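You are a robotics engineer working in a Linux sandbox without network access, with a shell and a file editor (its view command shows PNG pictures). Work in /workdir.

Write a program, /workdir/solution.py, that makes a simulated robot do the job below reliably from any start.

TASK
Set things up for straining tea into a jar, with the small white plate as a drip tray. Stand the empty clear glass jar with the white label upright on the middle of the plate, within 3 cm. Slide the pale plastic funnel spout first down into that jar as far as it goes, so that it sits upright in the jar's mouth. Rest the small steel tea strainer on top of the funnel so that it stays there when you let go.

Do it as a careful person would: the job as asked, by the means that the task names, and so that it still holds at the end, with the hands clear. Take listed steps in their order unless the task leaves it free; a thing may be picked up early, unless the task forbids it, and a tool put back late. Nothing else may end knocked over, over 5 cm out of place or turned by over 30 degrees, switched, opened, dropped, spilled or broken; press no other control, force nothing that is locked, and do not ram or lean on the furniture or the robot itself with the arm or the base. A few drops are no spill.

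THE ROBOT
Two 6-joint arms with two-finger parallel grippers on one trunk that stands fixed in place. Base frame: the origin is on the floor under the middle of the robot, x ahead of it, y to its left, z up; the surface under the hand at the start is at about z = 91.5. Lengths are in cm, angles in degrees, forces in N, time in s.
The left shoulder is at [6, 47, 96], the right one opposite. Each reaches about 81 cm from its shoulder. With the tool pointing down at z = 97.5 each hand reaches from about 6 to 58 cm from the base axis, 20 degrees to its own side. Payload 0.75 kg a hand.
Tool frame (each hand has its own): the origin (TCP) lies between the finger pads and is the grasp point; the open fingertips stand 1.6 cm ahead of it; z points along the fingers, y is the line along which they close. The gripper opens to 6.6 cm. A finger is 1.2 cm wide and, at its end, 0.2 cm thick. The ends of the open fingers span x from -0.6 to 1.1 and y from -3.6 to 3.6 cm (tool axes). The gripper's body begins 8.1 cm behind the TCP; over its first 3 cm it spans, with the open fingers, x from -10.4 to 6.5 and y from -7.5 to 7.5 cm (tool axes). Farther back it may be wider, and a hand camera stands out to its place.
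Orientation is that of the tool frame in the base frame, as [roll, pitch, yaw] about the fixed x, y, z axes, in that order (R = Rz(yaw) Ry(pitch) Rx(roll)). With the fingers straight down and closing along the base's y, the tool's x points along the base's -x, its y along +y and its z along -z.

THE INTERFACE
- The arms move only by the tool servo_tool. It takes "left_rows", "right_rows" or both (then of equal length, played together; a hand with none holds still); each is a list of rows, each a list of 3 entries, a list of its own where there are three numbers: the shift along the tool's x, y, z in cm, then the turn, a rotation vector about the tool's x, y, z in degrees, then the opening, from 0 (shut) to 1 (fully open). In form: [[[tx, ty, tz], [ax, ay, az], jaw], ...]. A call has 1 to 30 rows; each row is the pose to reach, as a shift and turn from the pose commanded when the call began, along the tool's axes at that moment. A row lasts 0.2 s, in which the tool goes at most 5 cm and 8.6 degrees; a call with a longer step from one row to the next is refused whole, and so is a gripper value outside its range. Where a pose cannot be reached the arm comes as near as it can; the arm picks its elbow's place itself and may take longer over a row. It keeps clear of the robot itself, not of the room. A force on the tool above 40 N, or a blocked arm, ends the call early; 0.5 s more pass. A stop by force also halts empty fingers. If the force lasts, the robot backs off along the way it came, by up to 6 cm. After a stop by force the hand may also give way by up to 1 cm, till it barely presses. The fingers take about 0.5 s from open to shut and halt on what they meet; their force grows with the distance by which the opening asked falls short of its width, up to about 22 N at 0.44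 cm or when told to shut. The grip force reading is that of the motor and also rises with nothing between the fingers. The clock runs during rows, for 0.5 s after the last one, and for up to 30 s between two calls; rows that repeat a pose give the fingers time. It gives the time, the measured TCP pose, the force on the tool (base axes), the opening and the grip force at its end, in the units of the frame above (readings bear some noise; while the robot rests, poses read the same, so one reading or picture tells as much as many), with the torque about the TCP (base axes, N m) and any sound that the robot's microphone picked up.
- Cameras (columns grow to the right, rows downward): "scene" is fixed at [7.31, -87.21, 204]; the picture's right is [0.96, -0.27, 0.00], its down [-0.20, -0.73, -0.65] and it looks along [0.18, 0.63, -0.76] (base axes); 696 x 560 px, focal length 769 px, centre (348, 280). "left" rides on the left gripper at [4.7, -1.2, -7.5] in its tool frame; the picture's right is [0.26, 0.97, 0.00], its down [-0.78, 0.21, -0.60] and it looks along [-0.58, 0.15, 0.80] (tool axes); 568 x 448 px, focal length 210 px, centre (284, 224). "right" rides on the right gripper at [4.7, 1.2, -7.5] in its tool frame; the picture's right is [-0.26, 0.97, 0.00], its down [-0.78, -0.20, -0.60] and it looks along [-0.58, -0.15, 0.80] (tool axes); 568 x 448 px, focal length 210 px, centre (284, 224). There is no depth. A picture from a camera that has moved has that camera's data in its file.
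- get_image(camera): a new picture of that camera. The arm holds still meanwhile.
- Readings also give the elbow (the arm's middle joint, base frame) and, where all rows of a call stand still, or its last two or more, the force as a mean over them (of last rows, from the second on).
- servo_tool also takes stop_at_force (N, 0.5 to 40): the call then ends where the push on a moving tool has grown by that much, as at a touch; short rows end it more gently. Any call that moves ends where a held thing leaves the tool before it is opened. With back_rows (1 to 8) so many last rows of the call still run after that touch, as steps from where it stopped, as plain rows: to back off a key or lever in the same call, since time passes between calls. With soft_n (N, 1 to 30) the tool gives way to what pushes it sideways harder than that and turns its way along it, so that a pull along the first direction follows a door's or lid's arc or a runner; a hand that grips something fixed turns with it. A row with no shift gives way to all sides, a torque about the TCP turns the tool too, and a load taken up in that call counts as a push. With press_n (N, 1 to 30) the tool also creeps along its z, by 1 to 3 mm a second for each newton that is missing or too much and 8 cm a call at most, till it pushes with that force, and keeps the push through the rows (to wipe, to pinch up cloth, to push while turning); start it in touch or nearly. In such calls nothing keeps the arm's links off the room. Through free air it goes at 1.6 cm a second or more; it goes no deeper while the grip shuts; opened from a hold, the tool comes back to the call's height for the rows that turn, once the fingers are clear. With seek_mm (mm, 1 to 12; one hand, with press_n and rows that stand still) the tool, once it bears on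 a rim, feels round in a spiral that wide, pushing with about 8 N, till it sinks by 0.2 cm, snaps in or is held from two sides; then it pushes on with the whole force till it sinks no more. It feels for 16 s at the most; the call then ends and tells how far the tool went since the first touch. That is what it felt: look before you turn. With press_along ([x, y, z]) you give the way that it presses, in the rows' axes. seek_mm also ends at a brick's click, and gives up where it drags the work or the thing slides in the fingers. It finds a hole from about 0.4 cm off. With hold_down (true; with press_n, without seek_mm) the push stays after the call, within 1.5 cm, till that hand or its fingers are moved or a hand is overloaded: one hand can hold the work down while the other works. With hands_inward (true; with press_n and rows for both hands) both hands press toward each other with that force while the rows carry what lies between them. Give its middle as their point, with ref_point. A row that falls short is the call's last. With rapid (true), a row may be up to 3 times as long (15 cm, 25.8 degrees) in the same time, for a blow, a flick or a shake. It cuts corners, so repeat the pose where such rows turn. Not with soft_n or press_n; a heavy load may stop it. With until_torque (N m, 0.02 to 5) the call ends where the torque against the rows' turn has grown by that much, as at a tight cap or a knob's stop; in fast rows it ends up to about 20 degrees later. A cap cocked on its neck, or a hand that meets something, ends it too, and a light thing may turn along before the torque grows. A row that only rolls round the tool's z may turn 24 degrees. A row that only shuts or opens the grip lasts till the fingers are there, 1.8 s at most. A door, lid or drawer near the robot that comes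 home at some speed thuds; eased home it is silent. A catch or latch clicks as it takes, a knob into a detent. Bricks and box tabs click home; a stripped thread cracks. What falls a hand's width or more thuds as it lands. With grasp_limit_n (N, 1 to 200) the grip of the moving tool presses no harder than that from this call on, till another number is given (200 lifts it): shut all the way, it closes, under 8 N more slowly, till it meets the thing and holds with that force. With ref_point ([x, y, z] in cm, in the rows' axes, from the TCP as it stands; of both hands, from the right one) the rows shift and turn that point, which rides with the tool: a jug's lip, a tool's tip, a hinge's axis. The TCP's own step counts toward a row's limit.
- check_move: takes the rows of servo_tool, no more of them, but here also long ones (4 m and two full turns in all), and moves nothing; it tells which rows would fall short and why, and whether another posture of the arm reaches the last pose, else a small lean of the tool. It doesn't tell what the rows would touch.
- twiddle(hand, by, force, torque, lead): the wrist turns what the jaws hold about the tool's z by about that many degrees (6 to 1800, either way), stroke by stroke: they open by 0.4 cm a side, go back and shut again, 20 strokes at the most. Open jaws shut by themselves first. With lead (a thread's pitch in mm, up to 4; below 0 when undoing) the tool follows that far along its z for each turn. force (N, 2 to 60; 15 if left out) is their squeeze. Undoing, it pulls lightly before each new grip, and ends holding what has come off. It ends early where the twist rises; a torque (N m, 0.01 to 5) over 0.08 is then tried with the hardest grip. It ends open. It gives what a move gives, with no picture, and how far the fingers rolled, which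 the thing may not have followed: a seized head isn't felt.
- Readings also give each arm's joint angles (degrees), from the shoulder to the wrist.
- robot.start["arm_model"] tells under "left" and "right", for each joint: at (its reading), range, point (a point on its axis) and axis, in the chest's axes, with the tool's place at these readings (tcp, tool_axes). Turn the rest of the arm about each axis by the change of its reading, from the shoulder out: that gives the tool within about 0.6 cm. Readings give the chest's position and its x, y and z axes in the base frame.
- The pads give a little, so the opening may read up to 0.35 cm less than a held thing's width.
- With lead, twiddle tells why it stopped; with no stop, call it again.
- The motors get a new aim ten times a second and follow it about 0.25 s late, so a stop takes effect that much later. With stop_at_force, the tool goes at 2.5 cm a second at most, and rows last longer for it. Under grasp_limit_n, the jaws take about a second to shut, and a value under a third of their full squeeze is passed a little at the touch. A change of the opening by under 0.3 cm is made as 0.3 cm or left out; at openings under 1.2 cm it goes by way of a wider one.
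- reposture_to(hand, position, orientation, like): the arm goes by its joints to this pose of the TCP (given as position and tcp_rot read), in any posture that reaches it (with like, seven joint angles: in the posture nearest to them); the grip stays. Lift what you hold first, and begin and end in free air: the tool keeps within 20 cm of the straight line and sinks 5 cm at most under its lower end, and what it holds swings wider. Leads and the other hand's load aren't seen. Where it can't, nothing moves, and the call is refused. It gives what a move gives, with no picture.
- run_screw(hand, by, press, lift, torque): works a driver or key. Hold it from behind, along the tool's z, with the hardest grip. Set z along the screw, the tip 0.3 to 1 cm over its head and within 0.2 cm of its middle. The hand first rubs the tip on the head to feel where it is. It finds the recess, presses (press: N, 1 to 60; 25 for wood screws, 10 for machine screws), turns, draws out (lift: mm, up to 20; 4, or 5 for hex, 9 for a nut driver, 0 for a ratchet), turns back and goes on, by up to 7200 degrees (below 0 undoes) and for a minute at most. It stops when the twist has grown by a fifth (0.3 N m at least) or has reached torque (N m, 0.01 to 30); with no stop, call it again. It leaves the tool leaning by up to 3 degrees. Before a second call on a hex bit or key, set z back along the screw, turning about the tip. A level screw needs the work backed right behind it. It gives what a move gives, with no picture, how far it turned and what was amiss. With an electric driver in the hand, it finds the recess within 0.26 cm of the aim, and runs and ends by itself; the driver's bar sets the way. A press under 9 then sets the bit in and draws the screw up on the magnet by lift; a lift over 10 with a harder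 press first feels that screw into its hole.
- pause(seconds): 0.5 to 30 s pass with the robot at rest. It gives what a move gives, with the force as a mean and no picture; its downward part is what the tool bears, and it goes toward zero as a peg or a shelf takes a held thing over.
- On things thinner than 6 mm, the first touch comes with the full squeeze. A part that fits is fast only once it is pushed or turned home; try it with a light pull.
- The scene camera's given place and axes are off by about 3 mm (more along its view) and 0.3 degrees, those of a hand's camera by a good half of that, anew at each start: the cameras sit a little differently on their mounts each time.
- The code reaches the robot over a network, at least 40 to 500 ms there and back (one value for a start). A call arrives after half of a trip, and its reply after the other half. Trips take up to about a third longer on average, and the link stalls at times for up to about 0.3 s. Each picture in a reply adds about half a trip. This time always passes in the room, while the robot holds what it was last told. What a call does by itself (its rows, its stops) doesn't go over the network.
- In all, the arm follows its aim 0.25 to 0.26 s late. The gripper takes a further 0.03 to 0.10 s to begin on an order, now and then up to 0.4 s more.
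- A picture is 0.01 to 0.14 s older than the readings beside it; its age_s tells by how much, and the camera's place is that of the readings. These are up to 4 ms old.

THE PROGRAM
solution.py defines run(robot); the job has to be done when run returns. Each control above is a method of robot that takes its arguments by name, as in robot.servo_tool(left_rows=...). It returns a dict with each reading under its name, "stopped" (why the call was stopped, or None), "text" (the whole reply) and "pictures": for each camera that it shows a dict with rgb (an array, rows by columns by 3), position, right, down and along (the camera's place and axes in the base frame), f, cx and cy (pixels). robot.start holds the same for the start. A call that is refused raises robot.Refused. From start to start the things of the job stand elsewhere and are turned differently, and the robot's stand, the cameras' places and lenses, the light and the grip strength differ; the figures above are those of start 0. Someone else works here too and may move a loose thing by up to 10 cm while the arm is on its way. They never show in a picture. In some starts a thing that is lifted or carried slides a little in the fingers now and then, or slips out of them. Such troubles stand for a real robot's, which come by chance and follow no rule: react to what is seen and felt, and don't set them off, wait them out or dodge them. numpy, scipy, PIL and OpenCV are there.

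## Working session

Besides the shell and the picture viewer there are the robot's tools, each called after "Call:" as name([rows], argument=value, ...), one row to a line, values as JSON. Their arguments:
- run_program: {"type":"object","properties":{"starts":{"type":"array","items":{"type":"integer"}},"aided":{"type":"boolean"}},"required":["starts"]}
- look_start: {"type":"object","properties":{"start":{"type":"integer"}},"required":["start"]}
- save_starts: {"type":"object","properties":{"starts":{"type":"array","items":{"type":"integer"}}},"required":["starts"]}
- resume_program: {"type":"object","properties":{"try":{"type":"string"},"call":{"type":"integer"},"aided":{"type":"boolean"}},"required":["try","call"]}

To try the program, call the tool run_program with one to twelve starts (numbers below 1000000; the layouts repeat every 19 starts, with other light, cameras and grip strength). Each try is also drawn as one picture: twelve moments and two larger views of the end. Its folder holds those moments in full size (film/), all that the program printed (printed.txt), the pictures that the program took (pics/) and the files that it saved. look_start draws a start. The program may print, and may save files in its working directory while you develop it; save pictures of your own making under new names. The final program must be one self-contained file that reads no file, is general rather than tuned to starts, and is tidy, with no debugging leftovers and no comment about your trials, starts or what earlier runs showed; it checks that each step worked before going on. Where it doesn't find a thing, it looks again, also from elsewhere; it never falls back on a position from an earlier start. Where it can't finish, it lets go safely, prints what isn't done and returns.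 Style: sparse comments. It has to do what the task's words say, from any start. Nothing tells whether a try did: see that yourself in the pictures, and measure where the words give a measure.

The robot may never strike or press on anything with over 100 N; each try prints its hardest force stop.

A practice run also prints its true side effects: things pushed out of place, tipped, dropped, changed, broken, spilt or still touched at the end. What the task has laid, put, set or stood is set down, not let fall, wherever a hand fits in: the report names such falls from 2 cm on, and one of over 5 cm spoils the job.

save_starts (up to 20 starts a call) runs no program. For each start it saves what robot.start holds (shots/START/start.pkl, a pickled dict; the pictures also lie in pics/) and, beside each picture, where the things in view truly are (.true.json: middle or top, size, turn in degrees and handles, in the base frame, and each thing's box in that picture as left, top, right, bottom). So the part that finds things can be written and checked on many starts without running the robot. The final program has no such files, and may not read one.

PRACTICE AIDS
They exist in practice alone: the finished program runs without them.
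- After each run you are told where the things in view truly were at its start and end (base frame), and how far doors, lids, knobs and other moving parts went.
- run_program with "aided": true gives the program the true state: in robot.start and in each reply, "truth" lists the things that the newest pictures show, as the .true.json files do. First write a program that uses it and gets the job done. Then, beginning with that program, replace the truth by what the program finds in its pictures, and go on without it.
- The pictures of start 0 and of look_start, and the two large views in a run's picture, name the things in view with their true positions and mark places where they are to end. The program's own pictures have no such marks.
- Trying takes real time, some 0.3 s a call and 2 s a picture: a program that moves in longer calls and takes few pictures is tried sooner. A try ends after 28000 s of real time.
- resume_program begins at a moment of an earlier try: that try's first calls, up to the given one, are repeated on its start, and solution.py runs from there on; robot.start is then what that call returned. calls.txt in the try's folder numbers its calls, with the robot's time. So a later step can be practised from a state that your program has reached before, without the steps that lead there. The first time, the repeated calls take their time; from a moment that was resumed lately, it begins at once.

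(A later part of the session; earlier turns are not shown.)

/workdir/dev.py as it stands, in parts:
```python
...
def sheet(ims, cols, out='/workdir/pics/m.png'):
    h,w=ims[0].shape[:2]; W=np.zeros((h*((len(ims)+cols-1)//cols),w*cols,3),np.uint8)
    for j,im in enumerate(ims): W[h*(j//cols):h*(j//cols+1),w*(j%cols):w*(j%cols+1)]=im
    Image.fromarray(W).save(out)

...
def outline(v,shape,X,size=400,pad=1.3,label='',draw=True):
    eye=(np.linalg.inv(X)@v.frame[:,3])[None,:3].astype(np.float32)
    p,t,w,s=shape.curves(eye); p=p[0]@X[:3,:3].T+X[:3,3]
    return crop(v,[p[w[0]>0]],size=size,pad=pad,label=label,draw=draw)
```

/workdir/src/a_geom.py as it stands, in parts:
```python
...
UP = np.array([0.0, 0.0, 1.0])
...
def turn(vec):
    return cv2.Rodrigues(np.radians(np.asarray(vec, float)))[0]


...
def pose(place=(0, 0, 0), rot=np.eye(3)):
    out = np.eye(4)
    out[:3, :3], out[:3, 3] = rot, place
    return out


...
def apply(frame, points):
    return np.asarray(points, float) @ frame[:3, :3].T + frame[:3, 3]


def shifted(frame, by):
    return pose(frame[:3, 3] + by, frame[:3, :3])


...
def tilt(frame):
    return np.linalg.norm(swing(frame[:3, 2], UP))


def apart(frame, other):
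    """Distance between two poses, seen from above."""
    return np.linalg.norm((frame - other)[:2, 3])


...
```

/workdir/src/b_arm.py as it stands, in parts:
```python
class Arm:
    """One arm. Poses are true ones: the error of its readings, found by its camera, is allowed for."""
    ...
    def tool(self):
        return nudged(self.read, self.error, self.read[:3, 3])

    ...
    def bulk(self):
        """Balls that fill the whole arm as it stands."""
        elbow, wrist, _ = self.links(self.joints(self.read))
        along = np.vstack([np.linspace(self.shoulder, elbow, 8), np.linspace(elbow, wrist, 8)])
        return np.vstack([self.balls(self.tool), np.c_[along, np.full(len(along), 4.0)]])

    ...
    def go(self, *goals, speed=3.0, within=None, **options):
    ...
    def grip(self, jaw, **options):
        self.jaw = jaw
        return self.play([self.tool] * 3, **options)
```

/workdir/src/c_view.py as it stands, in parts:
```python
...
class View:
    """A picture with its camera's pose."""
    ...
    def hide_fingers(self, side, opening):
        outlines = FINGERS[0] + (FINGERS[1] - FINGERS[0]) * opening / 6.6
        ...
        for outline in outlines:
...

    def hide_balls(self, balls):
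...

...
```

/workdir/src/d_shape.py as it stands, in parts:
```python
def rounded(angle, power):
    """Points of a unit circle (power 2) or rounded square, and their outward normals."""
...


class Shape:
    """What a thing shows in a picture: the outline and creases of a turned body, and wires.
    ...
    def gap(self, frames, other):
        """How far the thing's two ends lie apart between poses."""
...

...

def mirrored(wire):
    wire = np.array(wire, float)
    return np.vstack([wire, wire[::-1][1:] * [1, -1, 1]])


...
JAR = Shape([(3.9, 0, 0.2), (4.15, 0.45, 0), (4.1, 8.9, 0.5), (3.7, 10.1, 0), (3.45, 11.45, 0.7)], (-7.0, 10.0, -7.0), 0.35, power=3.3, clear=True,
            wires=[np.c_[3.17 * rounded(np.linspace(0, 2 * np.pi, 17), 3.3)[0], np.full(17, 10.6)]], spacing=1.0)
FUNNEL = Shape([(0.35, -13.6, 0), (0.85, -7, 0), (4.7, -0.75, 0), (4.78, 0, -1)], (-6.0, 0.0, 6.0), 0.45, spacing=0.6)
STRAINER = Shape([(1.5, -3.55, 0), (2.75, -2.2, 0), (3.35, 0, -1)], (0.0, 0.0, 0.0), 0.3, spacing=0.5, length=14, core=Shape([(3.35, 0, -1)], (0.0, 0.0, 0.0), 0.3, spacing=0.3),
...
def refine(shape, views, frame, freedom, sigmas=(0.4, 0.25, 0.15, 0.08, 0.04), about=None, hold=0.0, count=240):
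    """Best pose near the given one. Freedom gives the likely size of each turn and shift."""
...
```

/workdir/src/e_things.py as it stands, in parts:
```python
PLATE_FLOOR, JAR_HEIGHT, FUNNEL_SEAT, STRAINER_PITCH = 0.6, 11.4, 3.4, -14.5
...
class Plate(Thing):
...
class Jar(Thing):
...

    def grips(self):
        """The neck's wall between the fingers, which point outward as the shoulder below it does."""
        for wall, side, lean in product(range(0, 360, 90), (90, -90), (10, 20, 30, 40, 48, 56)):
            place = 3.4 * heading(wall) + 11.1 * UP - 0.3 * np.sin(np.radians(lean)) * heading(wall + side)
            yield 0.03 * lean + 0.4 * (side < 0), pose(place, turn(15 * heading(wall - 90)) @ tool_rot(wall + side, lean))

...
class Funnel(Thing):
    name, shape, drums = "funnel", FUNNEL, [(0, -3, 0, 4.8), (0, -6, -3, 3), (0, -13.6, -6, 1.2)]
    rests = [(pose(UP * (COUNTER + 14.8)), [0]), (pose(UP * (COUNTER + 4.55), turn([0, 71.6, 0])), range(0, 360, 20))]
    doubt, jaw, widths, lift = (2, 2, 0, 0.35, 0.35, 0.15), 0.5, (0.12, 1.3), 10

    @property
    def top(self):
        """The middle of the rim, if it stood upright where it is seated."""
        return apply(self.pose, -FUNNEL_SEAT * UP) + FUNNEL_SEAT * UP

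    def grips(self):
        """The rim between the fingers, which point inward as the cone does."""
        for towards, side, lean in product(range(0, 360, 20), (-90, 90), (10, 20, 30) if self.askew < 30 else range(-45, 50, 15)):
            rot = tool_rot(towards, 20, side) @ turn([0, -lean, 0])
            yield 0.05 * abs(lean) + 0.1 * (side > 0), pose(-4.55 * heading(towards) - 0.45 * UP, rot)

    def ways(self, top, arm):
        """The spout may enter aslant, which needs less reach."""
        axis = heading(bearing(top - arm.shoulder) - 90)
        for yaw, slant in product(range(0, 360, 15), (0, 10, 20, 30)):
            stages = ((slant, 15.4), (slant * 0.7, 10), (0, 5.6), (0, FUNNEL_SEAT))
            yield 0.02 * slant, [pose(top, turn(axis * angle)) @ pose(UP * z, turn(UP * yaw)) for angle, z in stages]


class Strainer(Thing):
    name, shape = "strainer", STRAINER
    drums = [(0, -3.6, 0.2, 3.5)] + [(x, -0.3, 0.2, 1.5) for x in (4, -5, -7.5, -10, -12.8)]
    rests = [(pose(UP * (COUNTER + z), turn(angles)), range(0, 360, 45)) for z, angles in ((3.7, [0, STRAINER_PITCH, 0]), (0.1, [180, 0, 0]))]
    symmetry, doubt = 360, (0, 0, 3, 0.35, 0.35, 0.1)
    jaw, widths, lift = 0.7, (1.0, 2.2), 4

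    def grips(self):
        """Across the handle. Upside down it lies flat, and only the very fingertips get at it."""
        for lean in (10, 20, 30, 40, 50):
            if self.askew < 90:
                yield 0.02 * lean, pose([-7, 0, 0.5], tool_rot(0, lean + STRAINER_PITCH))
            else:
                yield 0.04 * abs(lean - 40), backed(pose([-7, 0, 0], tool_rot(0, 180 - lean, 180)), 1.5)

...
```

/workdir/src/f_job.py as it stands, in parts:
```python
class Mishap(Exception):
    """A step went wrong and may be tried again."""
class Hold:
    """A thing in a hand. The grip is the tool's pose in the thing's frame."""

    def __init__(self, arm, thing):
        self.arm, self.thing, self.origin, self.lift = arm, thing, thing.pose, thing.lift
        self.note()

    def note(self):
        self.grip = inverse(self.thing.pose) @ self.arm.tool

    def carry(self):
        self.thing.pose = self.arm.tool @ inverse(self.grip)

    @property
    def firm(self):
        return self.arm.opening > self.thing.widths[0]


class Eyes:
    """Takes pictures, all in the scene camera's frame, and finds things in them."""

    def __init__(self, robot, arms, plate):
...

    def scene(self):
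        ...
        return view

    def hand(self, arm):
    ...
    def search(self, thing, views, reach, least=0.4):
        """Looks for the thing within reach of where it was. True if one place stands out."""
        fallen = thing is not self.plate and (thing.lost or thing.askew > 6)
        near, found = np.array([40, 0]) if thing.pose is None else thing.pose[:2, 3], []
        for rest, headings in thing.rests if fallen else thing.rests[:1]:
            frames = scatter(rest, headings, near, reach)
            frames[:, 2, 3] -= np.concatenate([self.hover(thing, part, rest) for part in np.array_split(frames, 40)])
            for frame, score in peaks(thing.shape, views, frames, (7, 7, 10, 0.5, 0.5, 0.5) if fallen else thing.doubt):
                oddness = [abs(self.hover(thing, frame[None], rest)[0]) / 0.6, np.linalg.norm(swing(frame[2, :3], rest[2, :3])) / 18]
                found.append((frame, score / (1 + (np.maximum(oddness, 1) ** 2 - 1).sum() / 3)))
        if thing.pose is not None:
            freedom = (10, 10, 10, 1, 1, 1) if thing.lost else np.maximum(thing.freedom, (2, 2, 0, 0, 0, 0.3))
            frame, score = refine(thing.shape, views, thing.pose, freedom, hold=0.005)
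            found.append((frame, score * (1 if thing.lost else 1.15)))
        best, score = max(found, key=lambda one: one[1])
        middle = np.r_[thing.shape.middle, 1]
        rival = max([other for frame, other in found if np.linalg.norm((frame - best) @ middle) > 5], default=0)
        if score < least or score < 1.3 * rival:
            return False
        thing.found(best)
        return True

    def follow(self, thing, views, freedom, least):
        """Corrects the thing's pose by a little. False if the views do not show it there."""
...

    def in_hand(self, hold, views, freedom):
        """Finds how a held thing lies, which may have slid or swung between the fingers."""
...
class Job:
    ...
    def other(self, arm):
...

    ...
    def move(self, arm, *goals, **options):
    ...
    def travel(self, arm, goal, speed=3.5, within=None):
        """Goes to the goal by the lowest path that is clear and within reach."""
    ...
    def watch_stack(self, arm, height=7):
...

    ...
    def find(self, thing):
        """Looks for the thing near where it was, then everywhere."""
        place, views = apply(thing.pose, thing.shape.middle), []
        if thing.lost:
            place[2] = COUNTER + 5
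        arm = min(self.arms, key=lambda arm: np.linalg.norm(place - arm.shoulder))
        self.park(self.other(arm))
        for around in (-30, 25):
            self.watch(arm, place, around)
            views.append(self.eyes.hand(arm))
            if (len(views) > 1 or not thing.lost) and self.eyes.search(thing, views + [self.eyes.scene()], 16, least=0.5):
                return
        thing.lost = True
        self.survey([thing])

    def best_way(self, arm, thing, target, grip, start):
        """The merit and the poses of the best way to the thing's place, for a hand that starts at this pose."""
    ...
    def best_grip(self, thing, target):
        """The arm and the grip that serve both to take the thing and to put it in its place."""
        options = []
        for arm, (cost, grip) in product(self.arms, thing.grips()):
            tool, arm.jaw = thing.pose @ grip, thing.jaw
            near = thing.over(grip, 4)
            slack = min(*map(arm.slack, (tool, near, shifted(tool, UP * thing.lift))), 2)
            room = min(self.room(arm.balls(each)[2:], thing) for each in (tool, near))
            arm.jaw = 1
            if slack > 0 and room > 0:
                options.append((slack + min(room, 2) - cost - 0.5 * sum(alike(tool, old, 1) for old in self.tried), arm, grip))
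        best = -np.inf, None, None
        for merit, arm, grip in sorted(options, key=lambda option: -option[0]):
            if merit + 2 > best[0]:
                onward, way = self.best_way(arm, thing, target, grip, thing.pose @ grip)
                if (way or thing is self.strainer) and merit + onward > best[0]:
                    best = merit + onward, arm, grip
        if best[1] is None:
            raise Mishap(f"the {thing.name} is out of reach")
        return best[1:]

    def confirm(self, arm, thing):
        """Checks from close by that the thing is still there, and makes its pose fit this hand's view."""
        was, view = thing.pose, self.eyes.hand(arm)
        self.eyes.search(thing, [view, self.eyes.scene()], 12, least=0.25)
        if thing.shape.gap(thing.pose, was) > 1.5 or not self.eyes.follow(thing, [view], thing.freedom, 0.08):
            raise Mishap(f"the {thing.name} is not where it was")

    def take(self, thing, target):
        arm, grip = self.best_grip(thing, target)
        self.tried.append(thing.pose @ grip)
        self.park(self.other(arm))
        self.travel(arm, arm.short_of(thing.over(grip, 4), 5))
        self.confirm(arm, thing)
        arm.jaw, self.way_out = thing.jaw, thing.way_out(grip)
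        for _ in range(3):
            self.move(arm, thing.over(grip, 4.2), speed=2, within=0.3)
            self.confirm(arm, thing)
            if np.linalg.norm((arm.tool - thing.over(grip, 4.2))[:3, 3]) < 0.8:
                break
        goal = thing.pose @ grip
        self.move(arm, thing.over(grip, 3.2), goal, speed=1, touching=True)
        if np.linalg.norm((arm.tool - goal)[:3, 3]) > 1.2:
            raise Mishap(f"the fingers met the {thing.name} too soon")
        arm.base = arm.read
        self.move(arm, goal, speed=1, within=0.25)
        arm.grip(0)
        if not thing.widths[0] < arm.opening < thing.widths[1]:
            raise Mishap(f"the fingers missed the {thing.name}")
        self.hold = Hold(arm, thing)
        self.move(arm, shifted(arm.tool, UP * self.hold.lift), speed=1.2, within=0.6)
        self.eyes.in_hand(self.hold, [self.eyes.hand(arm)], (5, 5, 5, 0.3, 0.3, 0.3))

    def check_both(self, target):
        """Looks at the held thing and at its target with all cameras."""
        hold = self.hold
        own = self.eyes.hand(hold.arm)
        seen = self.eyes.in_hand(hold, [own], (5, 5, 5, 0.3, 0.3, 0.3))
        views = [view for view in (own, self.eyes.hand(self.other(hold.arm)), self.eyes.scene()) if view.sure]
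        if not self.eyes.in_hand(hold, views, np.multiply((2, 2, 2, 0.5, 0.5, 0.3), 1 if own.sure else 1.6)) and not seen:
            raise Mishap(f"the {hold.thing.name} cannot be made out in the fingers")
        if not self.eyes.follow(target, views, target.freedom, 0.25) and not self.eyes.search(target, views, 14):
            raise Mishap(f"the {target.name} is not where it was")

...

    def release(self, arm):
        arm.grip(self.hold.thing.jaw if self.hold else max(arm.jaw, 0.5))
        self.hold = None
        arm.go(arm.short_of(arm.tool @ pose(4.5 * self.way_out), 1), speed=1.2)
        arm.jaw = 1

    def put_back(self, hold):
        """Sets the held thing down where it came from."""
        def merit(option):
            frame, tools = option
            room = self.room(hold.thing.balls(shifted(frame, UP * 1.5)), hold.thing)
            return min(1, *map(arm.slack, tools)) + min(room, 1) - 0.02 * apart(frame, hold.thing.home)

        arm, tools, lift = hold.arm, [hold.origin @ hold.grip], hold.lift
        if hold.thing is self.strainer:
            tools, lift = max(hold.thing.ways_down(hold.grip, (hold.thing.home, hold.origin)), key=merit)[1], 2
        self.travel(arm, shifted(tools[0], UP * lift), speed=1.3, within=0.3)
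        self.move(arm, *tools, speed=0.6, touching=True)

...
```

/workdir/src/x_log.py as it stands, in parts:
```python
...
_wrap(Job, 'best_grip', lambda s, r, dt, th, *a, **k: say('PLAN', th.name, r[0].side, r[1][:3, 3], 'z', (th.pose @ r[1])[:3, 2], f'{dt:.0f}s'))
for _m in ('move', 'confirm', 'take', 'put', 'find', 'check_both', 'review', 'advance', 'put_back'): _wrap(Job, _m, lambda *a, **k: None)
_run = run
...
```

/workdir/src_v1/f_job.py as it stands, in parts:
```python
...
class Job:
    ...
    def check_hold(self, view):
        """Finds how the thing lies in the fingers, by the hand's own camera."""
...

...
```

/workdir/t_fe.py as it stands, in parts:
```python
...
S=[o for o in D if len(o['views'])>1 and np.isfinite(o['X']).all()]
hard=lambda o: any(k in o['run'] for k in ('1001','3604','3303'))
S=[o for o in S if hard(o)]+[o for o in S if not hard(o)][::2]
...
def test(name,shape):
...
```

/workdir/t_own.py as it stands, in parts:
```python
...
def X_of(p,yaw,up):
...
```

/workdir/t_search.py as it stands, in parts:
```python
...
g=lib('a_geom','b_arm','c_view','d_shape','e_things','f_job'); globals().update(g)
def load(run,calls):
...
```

```bash
cd /workdir; cp -r src src_v2; python3 - <<'E'
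import re
def sub(f,a,b):
    s=open(f).read(); assert s.count(a)==1,(f,a,s.count(a)); open(f,'w').write(s.replace(a,b))
e,j='src/e_things.py','src/f_job.py'
sub(e,'''    @property
    def lift(self):
        return 3.1 + self.askew / 12

    @property
    def top(self):
        return apply(self.pose, JAR_HEIGHT * UP)
''','''    @property
    def top(self):
        return apply(self.pose, JAR_HEIGHT * UP)

    def lift(self, top):
        return 3.1 + self.askew / 12
''')
sub(e,"doubt, jaw, widths, lift = (2, 2, 0, 0.35, 0.35, 0.15), 0.5, (0.12, 1.3), 10","doubt, jaw, widths = (2, 2, 0, 0.35, 0.35, 0.15), 0.5, (0.12, 1.3)")
sub(e,'''    def grips(self):
        """The rim between''','''    def dips_into(self, mouth):
        tip = apply(self.pose, -13.6 * UP) - mouth
        return self.askew < 35 and tip[2] < -3 and np.linalg.norm(tip[:2]) < 4.2

    def lift(self, top):
        return 2 if self.dips_into(top) else 10

    def grips(self):
        """The rim between''')
sub(e,'''        for yaw, slant in product(range(0, 360, 15), (0, 10, 20, 30)):
            stages = ((slant, 15.4), (slant * 0.7, 10), (0, 5.6), (0, FUNNEL_SEAT))
            yield 0.02 * slant, [pose(top, turn(axis * angle)) @ pose(UP * z, turn(UP * yaw)) for angle, z in stages]
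''','''        if self.dips_into(top):
            choices = [(0.4 * slant, ((slant + 2, 5.4), (slant, FUNNEL_SEAT))) for slant in (0, 3, 6, 9)]
        else:
            choices = [(0.02 * slant, ((slant, 15.4), (slant * 0.7, 10), (0, 5.6), (0, FUNNEL_SEAT))) for slant in (0, 10, 20, 30)]
        for yaw, (cost, stages) in product(range(0, 360, 15), choices):
            yield cost, [pose(top, turn(axis * angle)) @ pose(UP * z, turn(UP * yaw)) for angle, z in stages]
''')
sub(e,'''    jaw, widths, lift = 0.7, (1.0, 2.2), 4
''','''    jaw, widths = 0.7, (1.0, 2.2)

    def lift(self, top):
        return 4
''')
sub(j,'''    def __init__(self, arm, thing):
        self.arm, self.thing, self.origin, self.lift = arm, thing, thing.pose, thing.lift
''','''    def __init__(self, arm, thing, lift):
        self.arm, self.thing, self.origin, self.lift, self.trail = arm, thing, thing.pose, lift, []
''')
sub(j,"shifted(tool, UP * thing.lift))","shifted(tool, UP * thing.lift(target.top)))")
sub(j,"Hold(arm, thing)\n","Hold(arm, thing, thing.lift(target.top))\n")
sub(j,"self.eyes.follow(thing, [view], thing.freedom, 0.08)","self.eyes.follow(thing, [view], thing.freedom * [0, 0, 0, 1, 1, 1], 0.08)")
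s=open(j).read()
a,b=s.index("    def check_both"),s.index("    def release")
s=s[:a]+'''    def check_hold(self, target):
        """Looks at the held thing and at its target with all cameras. Gives the views if they do not show the target."""
        hold = self.hold
        own = self.eyes.hand(hold.arm)
        seen = self.eyes.in_hand(hold, [own], (5, 5, 5, 0.3, 0.3, 0.3))
        views = [own] + [view for view in (self.eyes.hand(self.other(hold.arm)), self.eyes.scene()) if view.sure]
        if not self.eyes.in_hand(hold, views, (2, 2, 2, 0.5, 0.5, 0.3)) and not seen:
            raise Mishap(f"the {hold.thing.name} cannot be made out in the fingers")
        return views

    def way_to(self, target):
        hold = self.hold
        way = self.best_way(hold.arm, hold.thing, target, hold.grip, hold.arm.tool)[1]
        if way is None:
            raise Mishap(f"the {hold.thing.name} needs a new grip")
        return way

    def come_over(self, target):
        """Brings the held thing to the start of its way. False if it or the target has moved meanwhile."""
        was, goal = target.pose, self.way_to(target)[0]
        self.travel(self.hold.arm, goal @ self.hold.grip, speed=1.3, within=0.3)
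        views = self.check_hold()
        if not self.eyes.follow(target, views, target.freedom, 0.25) and not self.eyes.search(target, views, 14):
            raise Mishap(f"the {target.name} is not where it was")
        return apart(target.pose, was) < 1.5 and self.hold.thing.shape.gap(self.hold.thing.pose, goal) < 2

    def enter(self, target):
        """Follows the way up to its last stage. False if the thing has shifted in the fingers."""
        hold, way = self.hold, self.way_to(target)[:-1]
        if len(way) == 1:
            return True
        hold.trail = [frame @ hold.grip for frame in way]
        self.move(hold.arm, *hold.trail, speed=0.9, within=0.25)
        self.eyes.follow(target, self.check_hold(), target.freedom, 0.25)
        return hold.thing.shape.gap(hold.thing.pose, way[-1]) < 3.3

    def back_out(self):
        hold = self.hold
        above, hold.trail = [tool for tool in hold.trail if tool[2, 3] > hold.arm.tool[2, 3] + 0.5], []
        if above:
            self.move(hold.arm, *above[::-1], speed=0.9)

    def put(self, target):
        """Takes the held thing to its place on the target, checking at each stage, and lets go."""
        hold, arm = self.hold, self.hold.arm
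        self.way_to(target)
        self.watch_stack(self.other(arm), 12 if target is self.funnel else 7)
        for _ in range(5):
            if self.come_over(target) and self.enter(target):
                break
            self.back_out()
        else:
            raise Mishap(f"the {hold.thing.name} does not come over the {target.name}")
        near, down = (frame @ hold.grip for frame in self.way_to(target)[-2:])
        self.move(arm, near, down, speed=0.5, touching=True)
        if hold.thing is not self.jar and (arm.tool - down)[2, 3] > 0.2:
            arm.base = arm.read
            self.move(arm, down, speed=0.5)
        hold.thing.laid += 1
        self.release(arm)

'''+s[b:]
s=s.replace('''    def check_hold(self, target):
        """Looks at the held thing and at its target with all cameras. Gives the views if they do not show the target."""''','''    def check_hold(self):
        """Looks at the held thing with all cameras, and gives their views."""''')
s=s.replace('''        arm, tools, lift = hold.arm, [hold.origin @ hold.grip], hold.lift
''','''        self.back_out()
        arm, tools, lift = hold.arm, [hold.origin @ hold.grip], hold.lift
''')
open(j,'w').write(s)
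sub('src/x_log.py',"'check_both', ","'check_hold', 'come_over', 'enter', ")
E
grep -n "def best_way" -A12 src/f_job.py; sed -n 140,200p runs/017_start4605/log.txt | cut -c1-190 | grep -v "  pic" | head -30
```

```text
206:    def best_way(self, arm, thing, target, grip, start):
207-        """The merit and the poses of the best way to the thing's place, for a hand that starts at this pose."""
208-        def merit(cost, poses):
209-            turning = np.linalg.norm(turn_of(poses[0][:3, :3] @ grip[:3, :3] @ start[:3, :3].T))
210-            return min(2, *(arm.slack(frame @ grip) for frame in poses)) - cost - 0.005 * turning
211-
212-        options = [(merit(cost, poses), poses) for cost, poses in thing.ways(target.top, arm)
213-                   if arm.slack(poses[-1] @ grip) > -0.5 and (poses[-1] @ grip)[2, 2] < -0.4]
214-        return max(options, key=lambda option: option[0], default=(-9, None))
215-
216-    def best_grip(self, thing, target):
217-        """The arm and the grip that serve both to take the thing and to put it in its place."""
218-        options = []
  follow True 0.44 [0.44] strainer [36.33 22.6  94.75] yaw -90 up [ 1. 15.] ask 1 | d [0.36 0.29 0.  ] yaw -90.0 tilt 0
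go 117 left t256.6 n2 [36.33 29.54 93.52] err [-0.06  0.05  0.11] slack 7.5 F [2. 0. 6.] o 4.61  
go 118 left t257.6 n1 [36.37 29.46 93.26] err [-0.02 -0.03 -0.15] slack 7.5 F [-2.  2.  4.] o 4.61  
GRIP 119 left 0 1.51 28.0
go 120 left t260.8 n1 [36.66 29.29 97.31] err [ 0.24 -0.13  0.09] slack 8.6 F [ 2. -0. -8.] o 1.51  
  in_hand True 0.25 [0.25] 0.22 strainer [36.75 21.99 98.6 ] yaw -89 up [ 2. 12.] ask 3 | d [ 0.29 -0.05  0.03] yaw -90.0 tilt 1
go 122 right t267.9 n1 [ 34.57  -6.08 120.47] err [ 0.28 -0.36 -0.55] slack 2.8 F [-12. -15. -16.] o 6.59  
DROP strainer 6 [ 39.77  16.82 110.9 ]
go 125 left t276.0 n3 [ 39.81  16.81 110.96] err [-1.43  4.85 -0.  ] slack 2.5 F [-11.   7.  -6.] o 0.0  
!! MISHAP in move the strainer slipped
GRIP 126 left 0.7 4.61 0.0
go 127 left t279.3 n1 [ 39.83  18.42 116.19] err [ 0.01 -0.05  0.  ] slack 3.1 F [-16.   9. -14.] o 4.61  
go 128 left t282.5 n1 [ 32.08  15.46 114.56] err [-0.27 -0.07 -0.29] slack 10.3 F [ 9. -8.  8.] o 6.59  
go 129 right t283.9 n1 [ 33.34  -6.84 114.11] err [-0.09  0.13 -0.74] slack 10.0 F [10. 14.  8.] o 6.59  
  follow True 1.46 [0.51 0.42 0.52] plate [41.41  4.71 90.94] yaw 0 up [-1.  1.] ask 2 | d [ 0.39 -0.28 -0.06] yaw -90.0 tilt 0
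  follow True 1.27 [0.4  0.28 0.6 ] jar [41.18  5.08 91.94] yaw 66 up [ 1. -2.] ask 2 | d [ 0.46 -0.28  0.34] yaw 65.0 tilt 0
  follow True 2.3 [0.86 0.89 0.55] funnel [ 41.25   5.04 106.56] yaw -14 up [-3. 10.] ask 10 | d [ 0.44 -0.22  0.07] yaw -103.0 tilt 11
go 133 right t294.7 n1 [ 17.73 -60.39 109.34] err [-0.27 -0.39 -0.66] slack 6.5 F [-4.  7. -7.] o 6.59  
go 134 left t297.1 n1 [ 39.96  14.65 122.98] err [0.33 0.32 0.32] slack 1.0 F [-17.  11. -18.] o 6.59  
  search True [0.85, 0.82, 0.81, 0.65, 0.35, 0.32] [0.85 0.  ] funnel [ 41.09   5.26 106.48] yaw -14 up [-5. 18.] ask 19 | d [ 0.46 -0.92  0.23] yaw -103.0 tilt 11 3s
!! MISHAP in best_grip the funnel is out of reach
go 137 left t303.3 n1 [ 32.13  15.68 114.35] err [-0.2   0.13 -0.5 ] slack 10.7 F [10. -9.  7.] o 6.59  
go 138 right t309.3 n1 [ 33.45  -7.24 114.17] err [ 0.03 -0.29 -0.69] slack 10.0 F [-8. -8. -5.] o 6.59  
  follow True 1.57 [0.62 0.46 0.49] plate [41.41  4.7  90.94] yaw 0 up [-1.  1.] ask 1 | d [ 0.38 -0.28 -0.06] yaw -90.0 tilt 0
  follow True 1.34 [0.4  0.32 0.62] jar [41.22  5.04 91.99] yaw 66 up [ 0. -1.] ask 1 | d [ 0.44 -0.27  0.38] yaw 65.0 tilt 0
go 142 right t318.6 n1 [ 18.   -59.55 109.07] err [-0.    0.45 -0.93] slack 6.5 F [-5.  6. -7.] o 6.59  
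go 143 left t320.9 n1 [ 39.51  14.72 122.9 ] err [0.04 0.21 0.32] slack 1.1 F [-18.   9. -17.] o 6.59  
  search True [0.82, 0.81, 0.67, 0.66, 0.33, 0.33] [0.82 0.  ] funnel [ 41.16   5.2  106.35] yaw -14 up [-5. 19.] ask 20 | d [ 0.61 -1.14  0.16] yaw -103.0 tilt 11 2s
!! MISHAP in best_grip the funnel is out of reach
go 146 left t326.4 n1 [ 32.14  15.65 114.38] err [-0.19  0.1  -0.47] slack 10.7 F [ 9. -9.  8.] o 6.59  
```

```bash
cd /workdir; sed -n 159,163p runs/017_start4605/log.txt | cut -c1-150; cat > t_fe3.py <<'E'
from t_own import *
class Occ2(Shape):
    mouth=4.7
    def curves(self,eyes,stride=1):
        p,t,line,border=super().curves(eyes,stride)
        k=p[...,2]/np.minimum(p[...,2]-eyes[:,None,2],-1e-3)
        through=(np.linalg.norm(p[...,:2]+k[...,None]*(eyes[:,None,:2]-p[...,:2]),axis=2)<self.mouth)&(eyes[:,None,2]>0)&(p[...,2]<-0.1)
        inner=np.r_[self.rings[::stride,12]==-2,np.zeros(len(self.sides[::stride]),bool)]
        p=np.where((through==inner)[...,None],p,eyes[:,None])
        return p,t,line,border
C=(-6.,0.,6.)
base=[(0.35,-13.6,0),(0.85,-7,0),(4.7,-0.75,0),(4.78,0,-1)]
band=[(0.35,-13.6,0),(0.85,-7,0),(4.55,-1,0),(4.78,-.35,.7),(4.7,0,-1)]
W=lambda r,z:[np.c_[r*rounded(np.linspace(0,2*np.pi,9),2)[0],np.full(9,z)]]
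hole=Occ2(band,C,.45,spacing=.6,wires=W(.72,-7)); hole.rings[-8:,12]=-2
X=X_of([41.25,5.04,106.56],-14,[-3,10]); v=load('runs/017_start4605',[135])[0]; ims=[]
for n,sh in (('base',FUNNEL),('occ',Occ2(base,C,.45,spacing=.6)),('hole',hole)):
  for fr,h in (((2,2,2,.35,.35,.3),.005),((7,7,7,.5,.5,.5),0)):
    Y,s=refine(sh,[v],X,fr,hold=h); print(n,s,Y[:3,3],np.degrees(Y[:2,2])); ims.append(outline(v,FUNNEL,Y,size=450))
sheet(ims[::2]+ims[1::2],3)
E
python3 t_fe3.py
```

```text
  follow True 2.3 [0.86 0.89 0.55] funnel [ 41.25   5.04 106.56] yaw -14 up [-3. 10.] ask 10 | d [ 0.44 -0.22  0.07] yaw -103.0 tilt 11
go 133 right t294.7 n1 [ 17.73 -60.39 109.34] err [-0.27 -0.39 -0.66] slack 6.5 F [-4.  7. -7.] o 6.59  
go 134 left t297.1 n1 [ 39.96  14.65 122.98] err [0.33 0.32 0.32] slack 1.0 F [-17.  11. -18.] o 6.59  
  pic 135 left 125 [-1.78 -3.58 -0.17 -0.08 -1.05  0.57]
  search True [0.85, 0.82, 0.81, 0.65, 0.35, 0.32] [0.85 0.  ] funnel [ 41.09   5.26 106.48] yaw -14 up [-5. 18.] ask 19 | d [ 0.46 -0.92  0.23] yaw -
base 0.6487039 [ 41.23   5.29 106.31] [-4.66 17.83]
base 0.8363258 [ 41.36   4.85 105.4 ] [-7.07 32.06]
occ 0.66227025 [ 41.15   5.47 106.6 ] [-5.14 13.16]
occ 0.8560982 [ 41.36   4.82 105.41] [-7.14 30.67]
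hole 0.56224865 [ 41.15   5.6  106.8 ] [-3.45 12.26]
hole 0.55821294 [ 41.14   5.65 106.89] [-3.46 12.03]
```

View /workdir/pics/m.png

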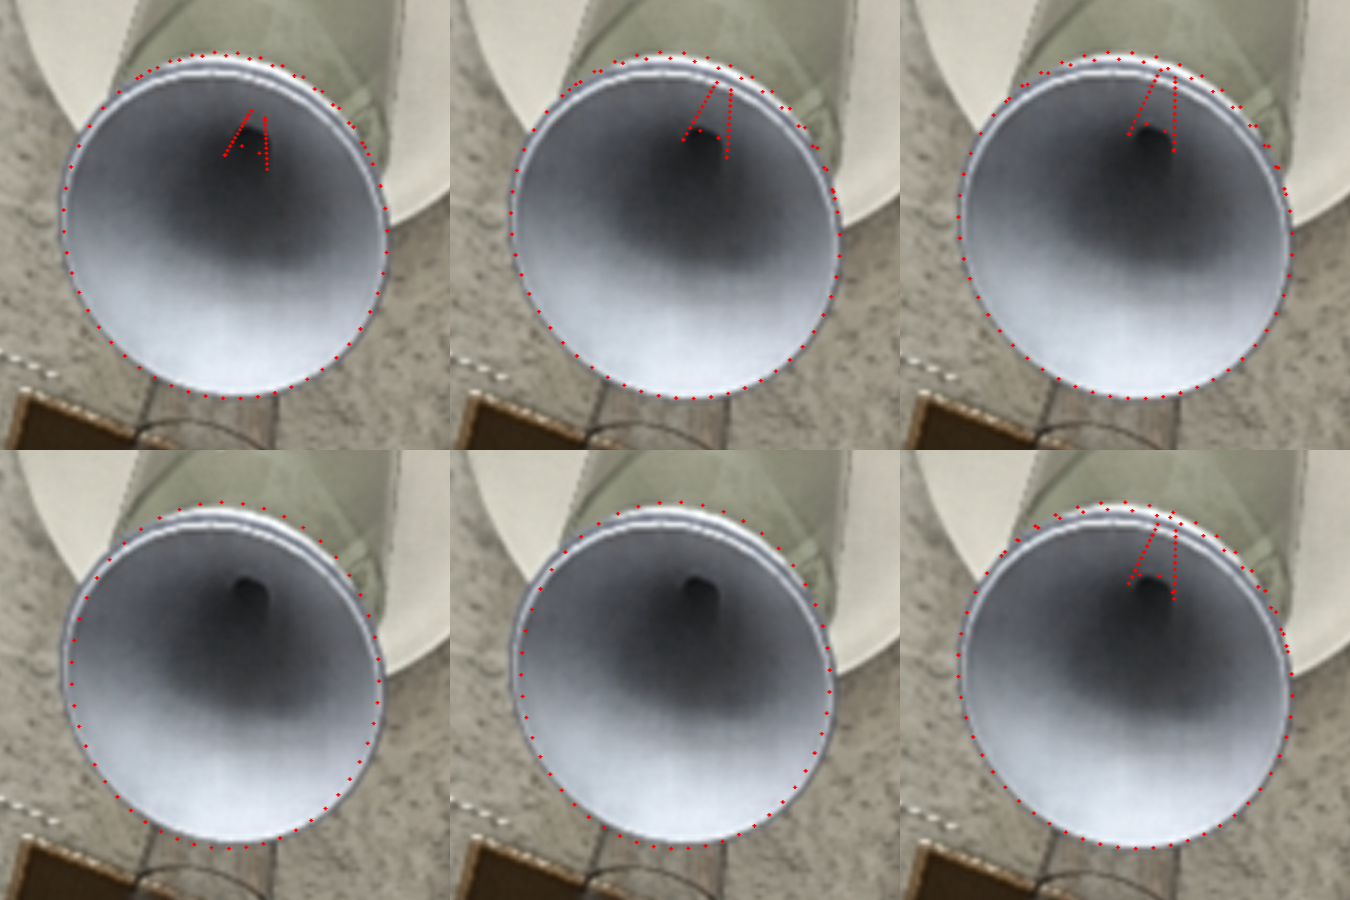

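```bash
cd /workdir; python3 - <<'E'
def sub(f,a,b):
    s=open(f).read(); assert s.count(a)==1,(f,a,s.count(a)); open(f,'w').write(s.replace(a,b))
d='src/d_shape.py'
sub(d,'''def mirrored(wire):''','''class Cone(Shape):
    """An open cone. Where the eye looks in through its mouth, the outside is hidden and its wire, the throat, shows."""

    def curves(self, eyes, stride=1):
        points, tangents, line, border = super().curves(eyes, stride)
        first_side, depth, eyes = len(self.rings[::stride]), -points[..., 2:], eyes[:, None]
        at_mouth = points + (eyes - points) * depth / np.maximum(depth + eyes[..., 2:], 1e-3)
        inside = (np.linalg.norm(at_mouth[..., :2], axis=2) < self.rings[:, 0].max() - 0.1) & (eyes[..., 2] > 0) & (depth[..., 0] > 0)
        throat = np.r_[self.rings[::stride, 12] < 0, np.zeros(line.shape[1] - first_side, bool)] & (depth[0, :, 0] > 0)
        shown = (inside == throat) & (line > 0)
        line[:, first_side:] = 1
        return np.where(shown[..., None], points, eyes), tangents, line, border


def hoop(radius, height, power=2.0):
    return np.c_[radius * rounded(np.linspace(0, 2 * np.pi, 17), power)[0], np.full(17, height)]


def mirrored(wire):''')
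sub(d,"wires=[np.c_[3.17 * rounded(np.linspace(0, 2 * np.pi, 17), 3.3)[0], np.full(17, 10.6)]]","wires=[hoop(3.17, 10.6, 3.3)]")
sub(d,"FUNNEL = Shape([(0.35, -13.6, 0), (0.85, -7, 0), (4.7, -0.75, 0), (4.78, 0, -1)], (-6.0, 0.0, 6.0), 0.45, spacing=0.6)",
"FUNNEL = Cone([(0.35, -13.6, 0), (0.85, -7, 0), (4.7, -0.75, 0), (4.78, 0, -1)], (-6.0, 0.0, 6.0), 0.45, wires=[hoop(0.72, -7)[::2]], spacing=0.6)")
E
cat > t_rep.py <<'E'
# replay logged searches of one thing
from t_own import *
import re
def num(s): return np.array([float(x) for x in s.split()])
def cases(run,name):
    L=pickle.load(open(run+'/log.pkl','rb')); idx=[i for i,(n,k,r) in enumerate(L) if n!='start' and r['pictures']]
    fs=[f for f in sorted(glob.glob(run+'/pics/*.png')) if not os.path.basename(f).startswith('000')]; m=dict(zip(idx,fs))
    def view(c,cam,err):
        p=dict(L[c][2]['pictures'][cam]); p['rgb']=np.array(Image.open(m[c]).convert('RGB'))
        rd=[r for n,a,r in L[:c] if 'left_position' in r][-1]
        if cam=='scene':
            v=View(p)
            for s in ('left','right'):
                a=Arm(type('R',(),{'start':{**L[0][2],**rd}}),s); a.error=errs[s]; a.jaw=a.opening/6.6; v.hide_balls(a.bulk())
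            return v
        v=View(p,np.array(rd[cam+'_position']),err); v.hide_fingers(cam,rd[cam+'_opening']); return v
    seen=[]; prev=None; plate=None; errs={'left':np.zeros(6),'right':np.zeros(6)}
    for line in open(run+'/log.txt'):
        if (q:=re.match(r'  pic (\d+) (\w+) (\d+) \[(.*)\]',line)): seen.append((int(q[1]),q[2],num(q[4]),int(q[3]))); errs[q[2]]=num(q[4])
        q=re.match(r'  (search|follow|in_hand) (\w+) (.*?) (plate|jar|funnel|strainer) \[(.*?)\] yaw (\S+) up \[(.*?)\] ask (\d+)',line)
        if not q: continue
        X=X_of(num(q[5]),float(q[6]),num(q[7]))
        if q[4]=='plate': plate=X
        if q[4]!=name: continue
        if q[1]=='search':
            n=len(num(q[3].split('[')[-1].strip('] ')))-1
            V=(seen[-n:] if n<3 else [s for s in seen[-6:] if s[3]>=16])
            sc=[i for i in idx if i>V[-1][0] and 'scene' in L[i][2]['pictures']][0]
            t=[t for n_,a,r in L[:sc+1] for t in r.get('truth',[]) if name in t['name'] and 'centre' in t][-1]
            yield prev,X,plate,[view(*s[:3]) for s in V]+[view(sc,'scene',None)],t,q[3]
        prev=X
if __name__=='__main__':
    name=sys.argv[1]; _r=refine; S=[]
    def refine(*a,**k): r=_r(*a,**k); S.append(round(float(r[1]),2)); return r
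    g['refine']=refine
    for run in sys.argv[2:]:
        for prev,X,plate,V,t,old in cases(run,name):
            e=Eyes.__new__(Eyes); e.plate=Plate(); e.plate.pose=plate
            th={'jar':Jar,'funnel':Funnel,'strainer':Strainer}[name](); th.pose=prev; S.clear()
            ok=e.search(th,V,99 if len(V)>3 else 14,least=.25)
            print(run[-9:],len(V),ok,sorted(S)[::-1][:5],old.split(']')[0][:22],'| move',(th.pose-X)[:3,3],'tilt %.0f was %.0f true %d'%(tilt(th.pose),tilt(X),t['tilt']),flush=True)
E
(python3 t_rep.py funnel runs/014_start{10,3,7} runs/015_start{20,21} runs/017_start4605 > /tmp/a.txt 2>&1 &); python3 t_rep.py funnel runs/016_start2{2,3,4,7} runs/017_start3303; sleep 15; cat /tmp/a.txt
```

```text
6_start22 7 True [2.76, 0.05, 0.04, 0.01, -0.17] [2.97, 0.01, 0.01, -0. | move [ 0.07  0.01 -0.02] tilt 1 was 0 true 0
6_start22 2 True [1.32, 1.32, 1.31, 1.27, -0.11] [1.42, 1.38, 0.37, -0. | move [-0.    0.01 -0.  ] tilt 1 was 1 true 0
6_start22 2 True [0.65, 0.64, 0.63, 0.58, 0.09] [0.7, 0.61, 0.61, -0.2 | move [ 0.02 -0.02 -0.06] tilt 1 was 1 true 0
6_start22 2 True [0.65, 0.63, 0.62, 0.08, -0.02] [0.67, 0.63, 0.63, -0. | move [-0.06  0.19 -0.12] tilt 1 was 1 true 0
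6_start23 7 True [3.76, 3.76, -0.16, -0.26, -0.29] [4.04, 4.04, -0.36, -0 | move [-0.01  0.    0.  ] tilt 0 was 0 true 0
6_start23 2 True [1.5, 1.49, 1.49, 1.49, 1.49] [1.65, 1.64, 1.64, 1.6 | move [-0.01  0.   -0.01] tilt 0 was 0 true 0
6_start23 2 True [1.66, 1.65, 1.64, 1.63, -0.06] [1.78, 1.64, 1.64, 1.6 | move [-0.02  0.02 -0.  ] tilt 1 was 1 true 0
6_start23 2 True [1.67, 1.66, 1.66, 1.66, 0.18] [1.8, 1.76, 1.75, 0.03 | move [-0.    0.01  0.01] tilt 1 was 1 true 0
6_start24 7 True [2.98, 2.97, -0.02, -0.1, -0.2] [3.12, -0.01, -0.08, - | move [-0.04 -0.06  0.02] tilt 1 was 0 true 0
6_start24 2 True [1.32, 1.32, 1.32, 1.32, -0.09] [1.43, 1.42, 0.0, -0.2 | move [-0.01 -0.    0.01] tilt 1 was 1 true 0
6_start24 2 True [1.01, 0.99, 0.95, 0.84, -0.04] [1.03, 1.02, -0.1, -0. | move [0.04 0.01 0.07] tilt 2 was 0 true 0
6_start24 2 True [0.78, 0.76, 0.08, 0.07, 0.06] [0.85, 0.83, 0.02, 0.0 | move [ 0.    0.01 -0.01] tilt 1 was 1 true 0
6_start27 7 True [3.29, 3.29, 3.29, -0.08, -0.23] [3.51, 3.51, -0.18, -0 | move [ 0.02 -0.06 -0.  ] tilt 1 was 0 true 0
6_start27 2 True [1.28, 1.27, 1.25, 1.24, 1.23] [1.33, 1.32, 1.32, 1.2 | move [-0.21  0.15  0.13] tilt 1 was 1 true 0
6_start27 2 True [1.57, 1.57, 1.57, 1.56, 1.31] [1.7, 1.69, 1.69, 1.69 | move [-0.01  0.    0.01] tilt 0 was 0 true 0
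6_start27 2 True [1.52, 1.51, 1.51, 1.5, -0.02] [1.64, 1.58, 1.58, 1.5 | move [-0.    0.    0.01] tilt 1 was 1 true 0
start3303 7 True [3.3, 3.3, -0.09, -0.15, -0.18] [3.56, 3.56, -0.1, -0. | move [ 0.22  0.03 -0.02] tilt 1 was 1 true 0
start3303 2 True [1.46, 1.46, 1.46, 1.46, 1.45] [1.62, 1.62, 1.61, 1.6 | move [-0.01  0.   -0.  ] tilt 1 was 1 true 0
start3303 2 True [1.51, 1.49, 1.49, 1.49, -0.04] [1.63, 1.63, 1.62, 1.6 | move [-0.    0.01  0.  ] tilt 1 was 1 true 0
start3303 2 True [1.44, 1.44, 1.44, 0.19, 0.13] [1.56, 1.55, 1.55, 1.5 | move [ 0.  0. -0.] tilt 0 was 0 true 0
start3303 3 False [0.02, -0.2, -0.23, -0.34, -0.39] [1.85, 1.84, 1.83, 1.7 | move [11.    5.04 20.44] tilt 4 was 70 true 71
start3303 2 True [1.36, 1.35, 1.34, 1.34, 1.34] [1.53, 1.52, 1.52, 1.5 | move [-0.01  0.02  0.03] tilt 71 was 72 true 71
start3303 2 True [1.2, 1.2, 1.2, 1.2, 1.2] [1.4, 1.39, 1.39, 1.38 | move [-0.2   0.17  0.27] tilt 71 was 75 true 71
start3303 3 False [0.06, 0.06, 0.06, 0.05, 0.05] [2.42, 2.41, 2.4, 2.39 | move [ 0.14 24.47 21.6 ] tilt 23 was 70 true 72
start3303 2 True [1.05, 1.05, 1.05, 1.05, 1.04] [1.05, 1.04, 1.03, 1.0 | move [0.15 0.01 0.03] tilt 72 was 73 true 72
start3303 2 True [1.08, 1.08, 1.07, 1.07, 1.05] [1.14, 1.14, 1.13, 1.1 | move [0.05 0.   0.02] tilt 72 was 73 true 72
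4_start10 7 True [2.79, 2.78, 0.04, 0.03, 0.03] [2.95, 0.04, 0.02, 0.0 | move [-0.03  0.02  0.01] tilt 1 was 0 true 0
4_start10 2 True [1.12, 1.11, 1.11, 1.11, -0.09] [1.11, 1.07, 0.65, -0. | move [-0.02  0.   -0.03] tilt 1 was 1 true 0
4_start10 2 True [1.23, 1.22, 1.22, -0.01, -0.03] [1.33, 1.17, 0.0, -0.0 | move [-0.   -0.    0.01] tilt 1 was 1 true 0
4_start10 2 True [1.04, 1.04, 1.03, 0.09, -0.0] [1.12, 1.06, 0.0, -0.1 | move [ 0.01  0.01 -0.01] tilt 2 was 2 true 0
14_start3 7 True [2.77, 2.69, 0.05, 0.05, 0.05] [3.04, 0.04, 0.03, 0.0 | move [ 0.13 -0.07 -0.02] tilt 1 was 0 true 0
14_start3 2 True [1.46, 1.46, 1.46, 1.46, 0.09] [1.57, 1.42, 0.01, 0.0 | move [-0.01 -0.    0.02] tilt 1 was 1 true 0
14_start3 2 True [0.59, 0.58, 0.08, 0.02, -0.02] [0.63, 0.59, 0.59, 0.5 | move [-0.    0.01 -0.02] tilt 1 was 1 true 0
14_start3 2 True [0.55, 0.54, 0.54, 0.0, -0.05] [0.59, 0.58, 0.56, -0. | move [-0. -0.  0.] tilt 1 was 1 true 0
14_start7 7 True [3.13, 3.13, 0.07, 0.0, -0.02] [3.32, 0.01, 0.0, 0.0, | move [ 0.04 -0.04  0.  ] tilt 1 was 0 true 0
14_start7 2 True [1.33, 1.33, 1.33, 1.26, -0.17] [1.45, 1.43, 1.36, -0. | move [ 0.01  0.01 -0.01] tilt 1 was 1 true 0
14_start7 2 True [0.65, 0.65, 0.14, 0.14, -0.05] [0.7, 0.65, 0.65, -0.0 | move [ 0.01  0.01 -0.  ] tilt 2 was 2 true 0
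14_start7 2 True [0.55, 0.55, 0.55, 0.11, 0.1] [0.59, 0.58, 0.58, 0.0 | move [-0.   -0.   -0.01] tilt 2 was 1 true 0
14_start7 2 True [0.57, 0.57, 0.57, 0.57, 0.13] [0.61, 0.59, -0.13, -0 | move [ 0.   -0.01  0.  ] tilt 1 was 1 true 0
5_start20 7 True [3.04, 3.03, 0.02, 0.02, 0.02] [3.18, 0.02, 0.02, 0.0 | move [ 0.14 -0.06 -0.02] tilt 1 was 0 true 0
5_start20 2 True [1.42, 1.41, 1.41, 1.4, 1.35] [1.53, 1.46, 0.0, 0.0, | move [ 0.    0.   -0.01] tilt 1 was 1 true 0
5_start20 2 True [0.71, 0.71, 0.71, 0.68, 0.04] [0.73, 0.7, 0.7, -0.06 | move [-0.01  0.   -0.  ] tilt 3 was 3 true 0
5_start20 2 True [0.56, 0.56, 0.56, 0.55, -0.02] [0.59, 0.57, 0.57, 0.5 | move [ 0.03  0.01 -0.03] tilt 2 was 1 true 0
5_start20 2 True [1.31, 1.3, 1.19, 0.12, 0.12] [1.51, 1.43, 0.01, 0.0 | move [ 0.02  0.02 -0.01] tilt 2 was 1 true 0
5_start20 2 True [0.64, 0.64, 0.64, 0.01, -0.04] [0.68, 0.61, -0.08, -0 | move [-0.  0.  0.] tilt 2 was 2 true 0
5_start20 2 True [0.57, 0.57, 0.57, 0.54, 0.14] [0.63, 0.63, 0.63, -0. | move [-0.08 -0.16  0.14] tilt 1 was 0 true 0
5_start21 7 True [2.45, 2.44, 0.05, 0.05, -0.15] [2.57, 0.06, 0.06, 0.0 | move [-0.01  0.02 -0.05] tilt 1 was 0 true 0
5_start21 2 True [1.09, 1.09, 1.08, 1.08, 0.4] [1.1, 1.05, 1.01, 0.41 | move [-0.    0.01 -0.02] tilt 1 was 1 true 0
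5_start21 2 True [1.28, 1.28, 1.27, 0.0, 0.0] [1.39, 1.34, 1.33, 0.0 | move [ 0.01 -0.    0.01] tilt 1 was 1 true 0
5_start21 2 True [1.24, 1.24, 1.23, 0.01, -0.04] [1.33, 1.29, -0.08, -0 | move [-0.   -0.01  0.01] tilt 1 was 1 true 0
start4605 7 True [3.05, 0.08, 0.06, -0.05, -0.12] [3.3, 0.05, 0.02, -0.0 | move [ 0.15 -0.05 -0.03] tilt 1 was 0 true 0
start4605 2 True [1.58, 1.57, 1.57, 1.56, -0.0] [1.69, 1.69, 1.68, 1.6 | move [ 0.01  0.01 -0.  ] tilt 1 was 1 true 0
start4605 2 True [1.44, 1.44, 1.44, 1.43, 0.15] [1.54, 1.54, 1.53, 1.5 | move [-0. -0.  0.] tilt 1 was 1 true 0
start4605 2 True [1.38, 1.38, 1.38, 0.22, 0.2] [1.48, 1.48, 1.48, 0.3 | move [-0.01 -0.   -0.  ] tilt 0 was 0 true 0
start4605 2 True [0.51, 0.5, 0.5, 0.5, 0.5] [0.85, 0.82, 0.81, 0.6 | move [-0.08  0.19  0.34] tilt 13 was 19 true 11
start4605 2 True [0.51, 0.51, 0.5, 0.3, 0.28] [0.82, 0.81, 0.67, 0.6 | move [-0.04  0.09  0.15] tilt 17 was 20 true 11
start4605 2 True [0.51, 0.5, 0.5, 0.49, 0.28] [0.8, 0.66, 0.65, 0.38 | move [-0.04  0.08  0.15] tilt 17 was 20 true 11
start4605 2 True [0.52, 0.52, 0.5, 0.49, 0.48] [0.82, 0.79, 0.78, 0.6 | move [-0.06  0.11  0.2 ] tilt 18 was 21 true 11/workdir/t_own.py:3: RuntimeWarning: invalid value encountered in sqrt
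  z=np.r_[np.radians(up),0]; z[2]=np.sqrt(1-z@z)
Traceback (most recent call last):
  File "/workdir/t_rep.py", line 40, in <module>
    ok=e.search(th,V,99 if len(V)>3 else 14,least=.25)
  File "f_job", line 67, in search
  File "/workdir/t_rep.py", line 34, in refine
    def refine(*a,**k): r=_r(*a,**k); S.append(round(float(r[1]),2)); return r
                          ~~^^^^^^^^
  File "d_shape", line 132, in refine
  File "d_shape", line 80, in score
  File "d_shape", line 80, in <genexpr>
  File "d_shape", line 71, in support
ValueError: cannot convert float NaN to integer
```

```bash
cd /workdir; python3 - <<'E'
def sub(f,a,b,n=1):
    s=open(f).read(); assert s.count(a)==n,(f,a,s.count(a)); open(f,'w').write(s.replace(a,b))
d,j='src/d_shape.py','src/f_job.py'
sub(d,"(0.85, -7, 0), (4.7, -0.75, 0), (4.78, 0, -1)], (-6.0, 0.0, 6.0), 0.45, wires","(0.85, -7, 0), (4.55, -1, 0), (4.78, -0.35, 0.7), (4.7, 0, -1)], (-6.0, 0.0, 6.0), 0.4,\n              wires")
sub(j,"def confirm(self, arm, thing):","def confirm(self, arm, thing, grip):")
sub(j,"self.confirm(arm, thing)","self.confirm(arm, thing, grip)",2)
sub(j,"if thing.shape.gap(thing.pose, was) > 1.5 or not self.eyes.follow(thing, [view]","moved = np.linalg.norm((thing.pose - was) @ grip[:, 3]) > 1.5\n        if moved or not self.eyes.follow(thing, [view]")
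sub(j,"(len(views) > 1 or not thing.lost) and","(len(views) > 1 or not thing.upset) and")
sub(j,"fallen = thing is not self.plate and (thing.lost or thing.askew > 6)","fallen = thing is not self.plate and thing.upset")
sub('src/e_things.py','''    @property
    def freedom(self):''','''    @property
    def upset(self):
        return self.lost or self.askew > 6

    @property
    def freedom(self):''')
E
(python3 t_rep.py funnel runs/014_start{3,7} runs/017_start4605 > /tmp/a.txt 2>&1 &); cat > t_fe4.py <<'E'
from t_fe import *
import t_fe
t_fe.S[:]=[o for o in S if hard(o)]+[o for o in S if not hard(o)][::2]
test('new',FUNNEL)
E
python3 t_fe4.py; sleep 15; cat /tmp/a.txt
```

```text
14_start3 7 True [2.79, 2.78, 0.07, 0.05, 0.05] [3.04, 0.04, 0.03, 0.0 | move [ 0.08 -0.12  0.03] tilt 1 was 0 true 0
14_start3 2 True [1.45, 1.45, 1.45, 1.45, 0.13] [1.57, 1.42, 0.01, 0.0 | move [-0.01  0.03  0.02] tilt 1 was 1 true 0
14_start3 2 True [0.62, 0.62, 0.62, -0.01, -0.09] [0.63, 0.59, 0.59, 0.5 | move [-0.03 -0.1   0.07] tilt 1 was 1 true 0
14_start3 2 True [0.6, 0.6, 0.6, 0.6, 0.08] [0.59, 0.58, 0.56, -0. | move [-0.12 -0.16  0.14] tilt 1 was 1 true 0Traceback (most recent call last):
  File "/workdir/t_fe4.py", line 4, in <module>
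    test('new',FUNNEL)
    ~~~~^^^^^^^^^^^^^^
  File "/workdir/t_fe.py", line 15, in test
    R=np.array([[fit(shape,o,a) for a in (-12,12)] for o in S]); H=np.array([hard(o) for o in S])
                 ~~~^^^^^^^^^^^
  File "/workdir/t_fe.py", line 12, in fit
    h=Hold(arm,th); Eyes.in_hand(None,h,[o['v']],(5,5,5,.3,.3,.3))
TypeError: Hold.__init__() missing 1 required positional argument: 'lift'
```

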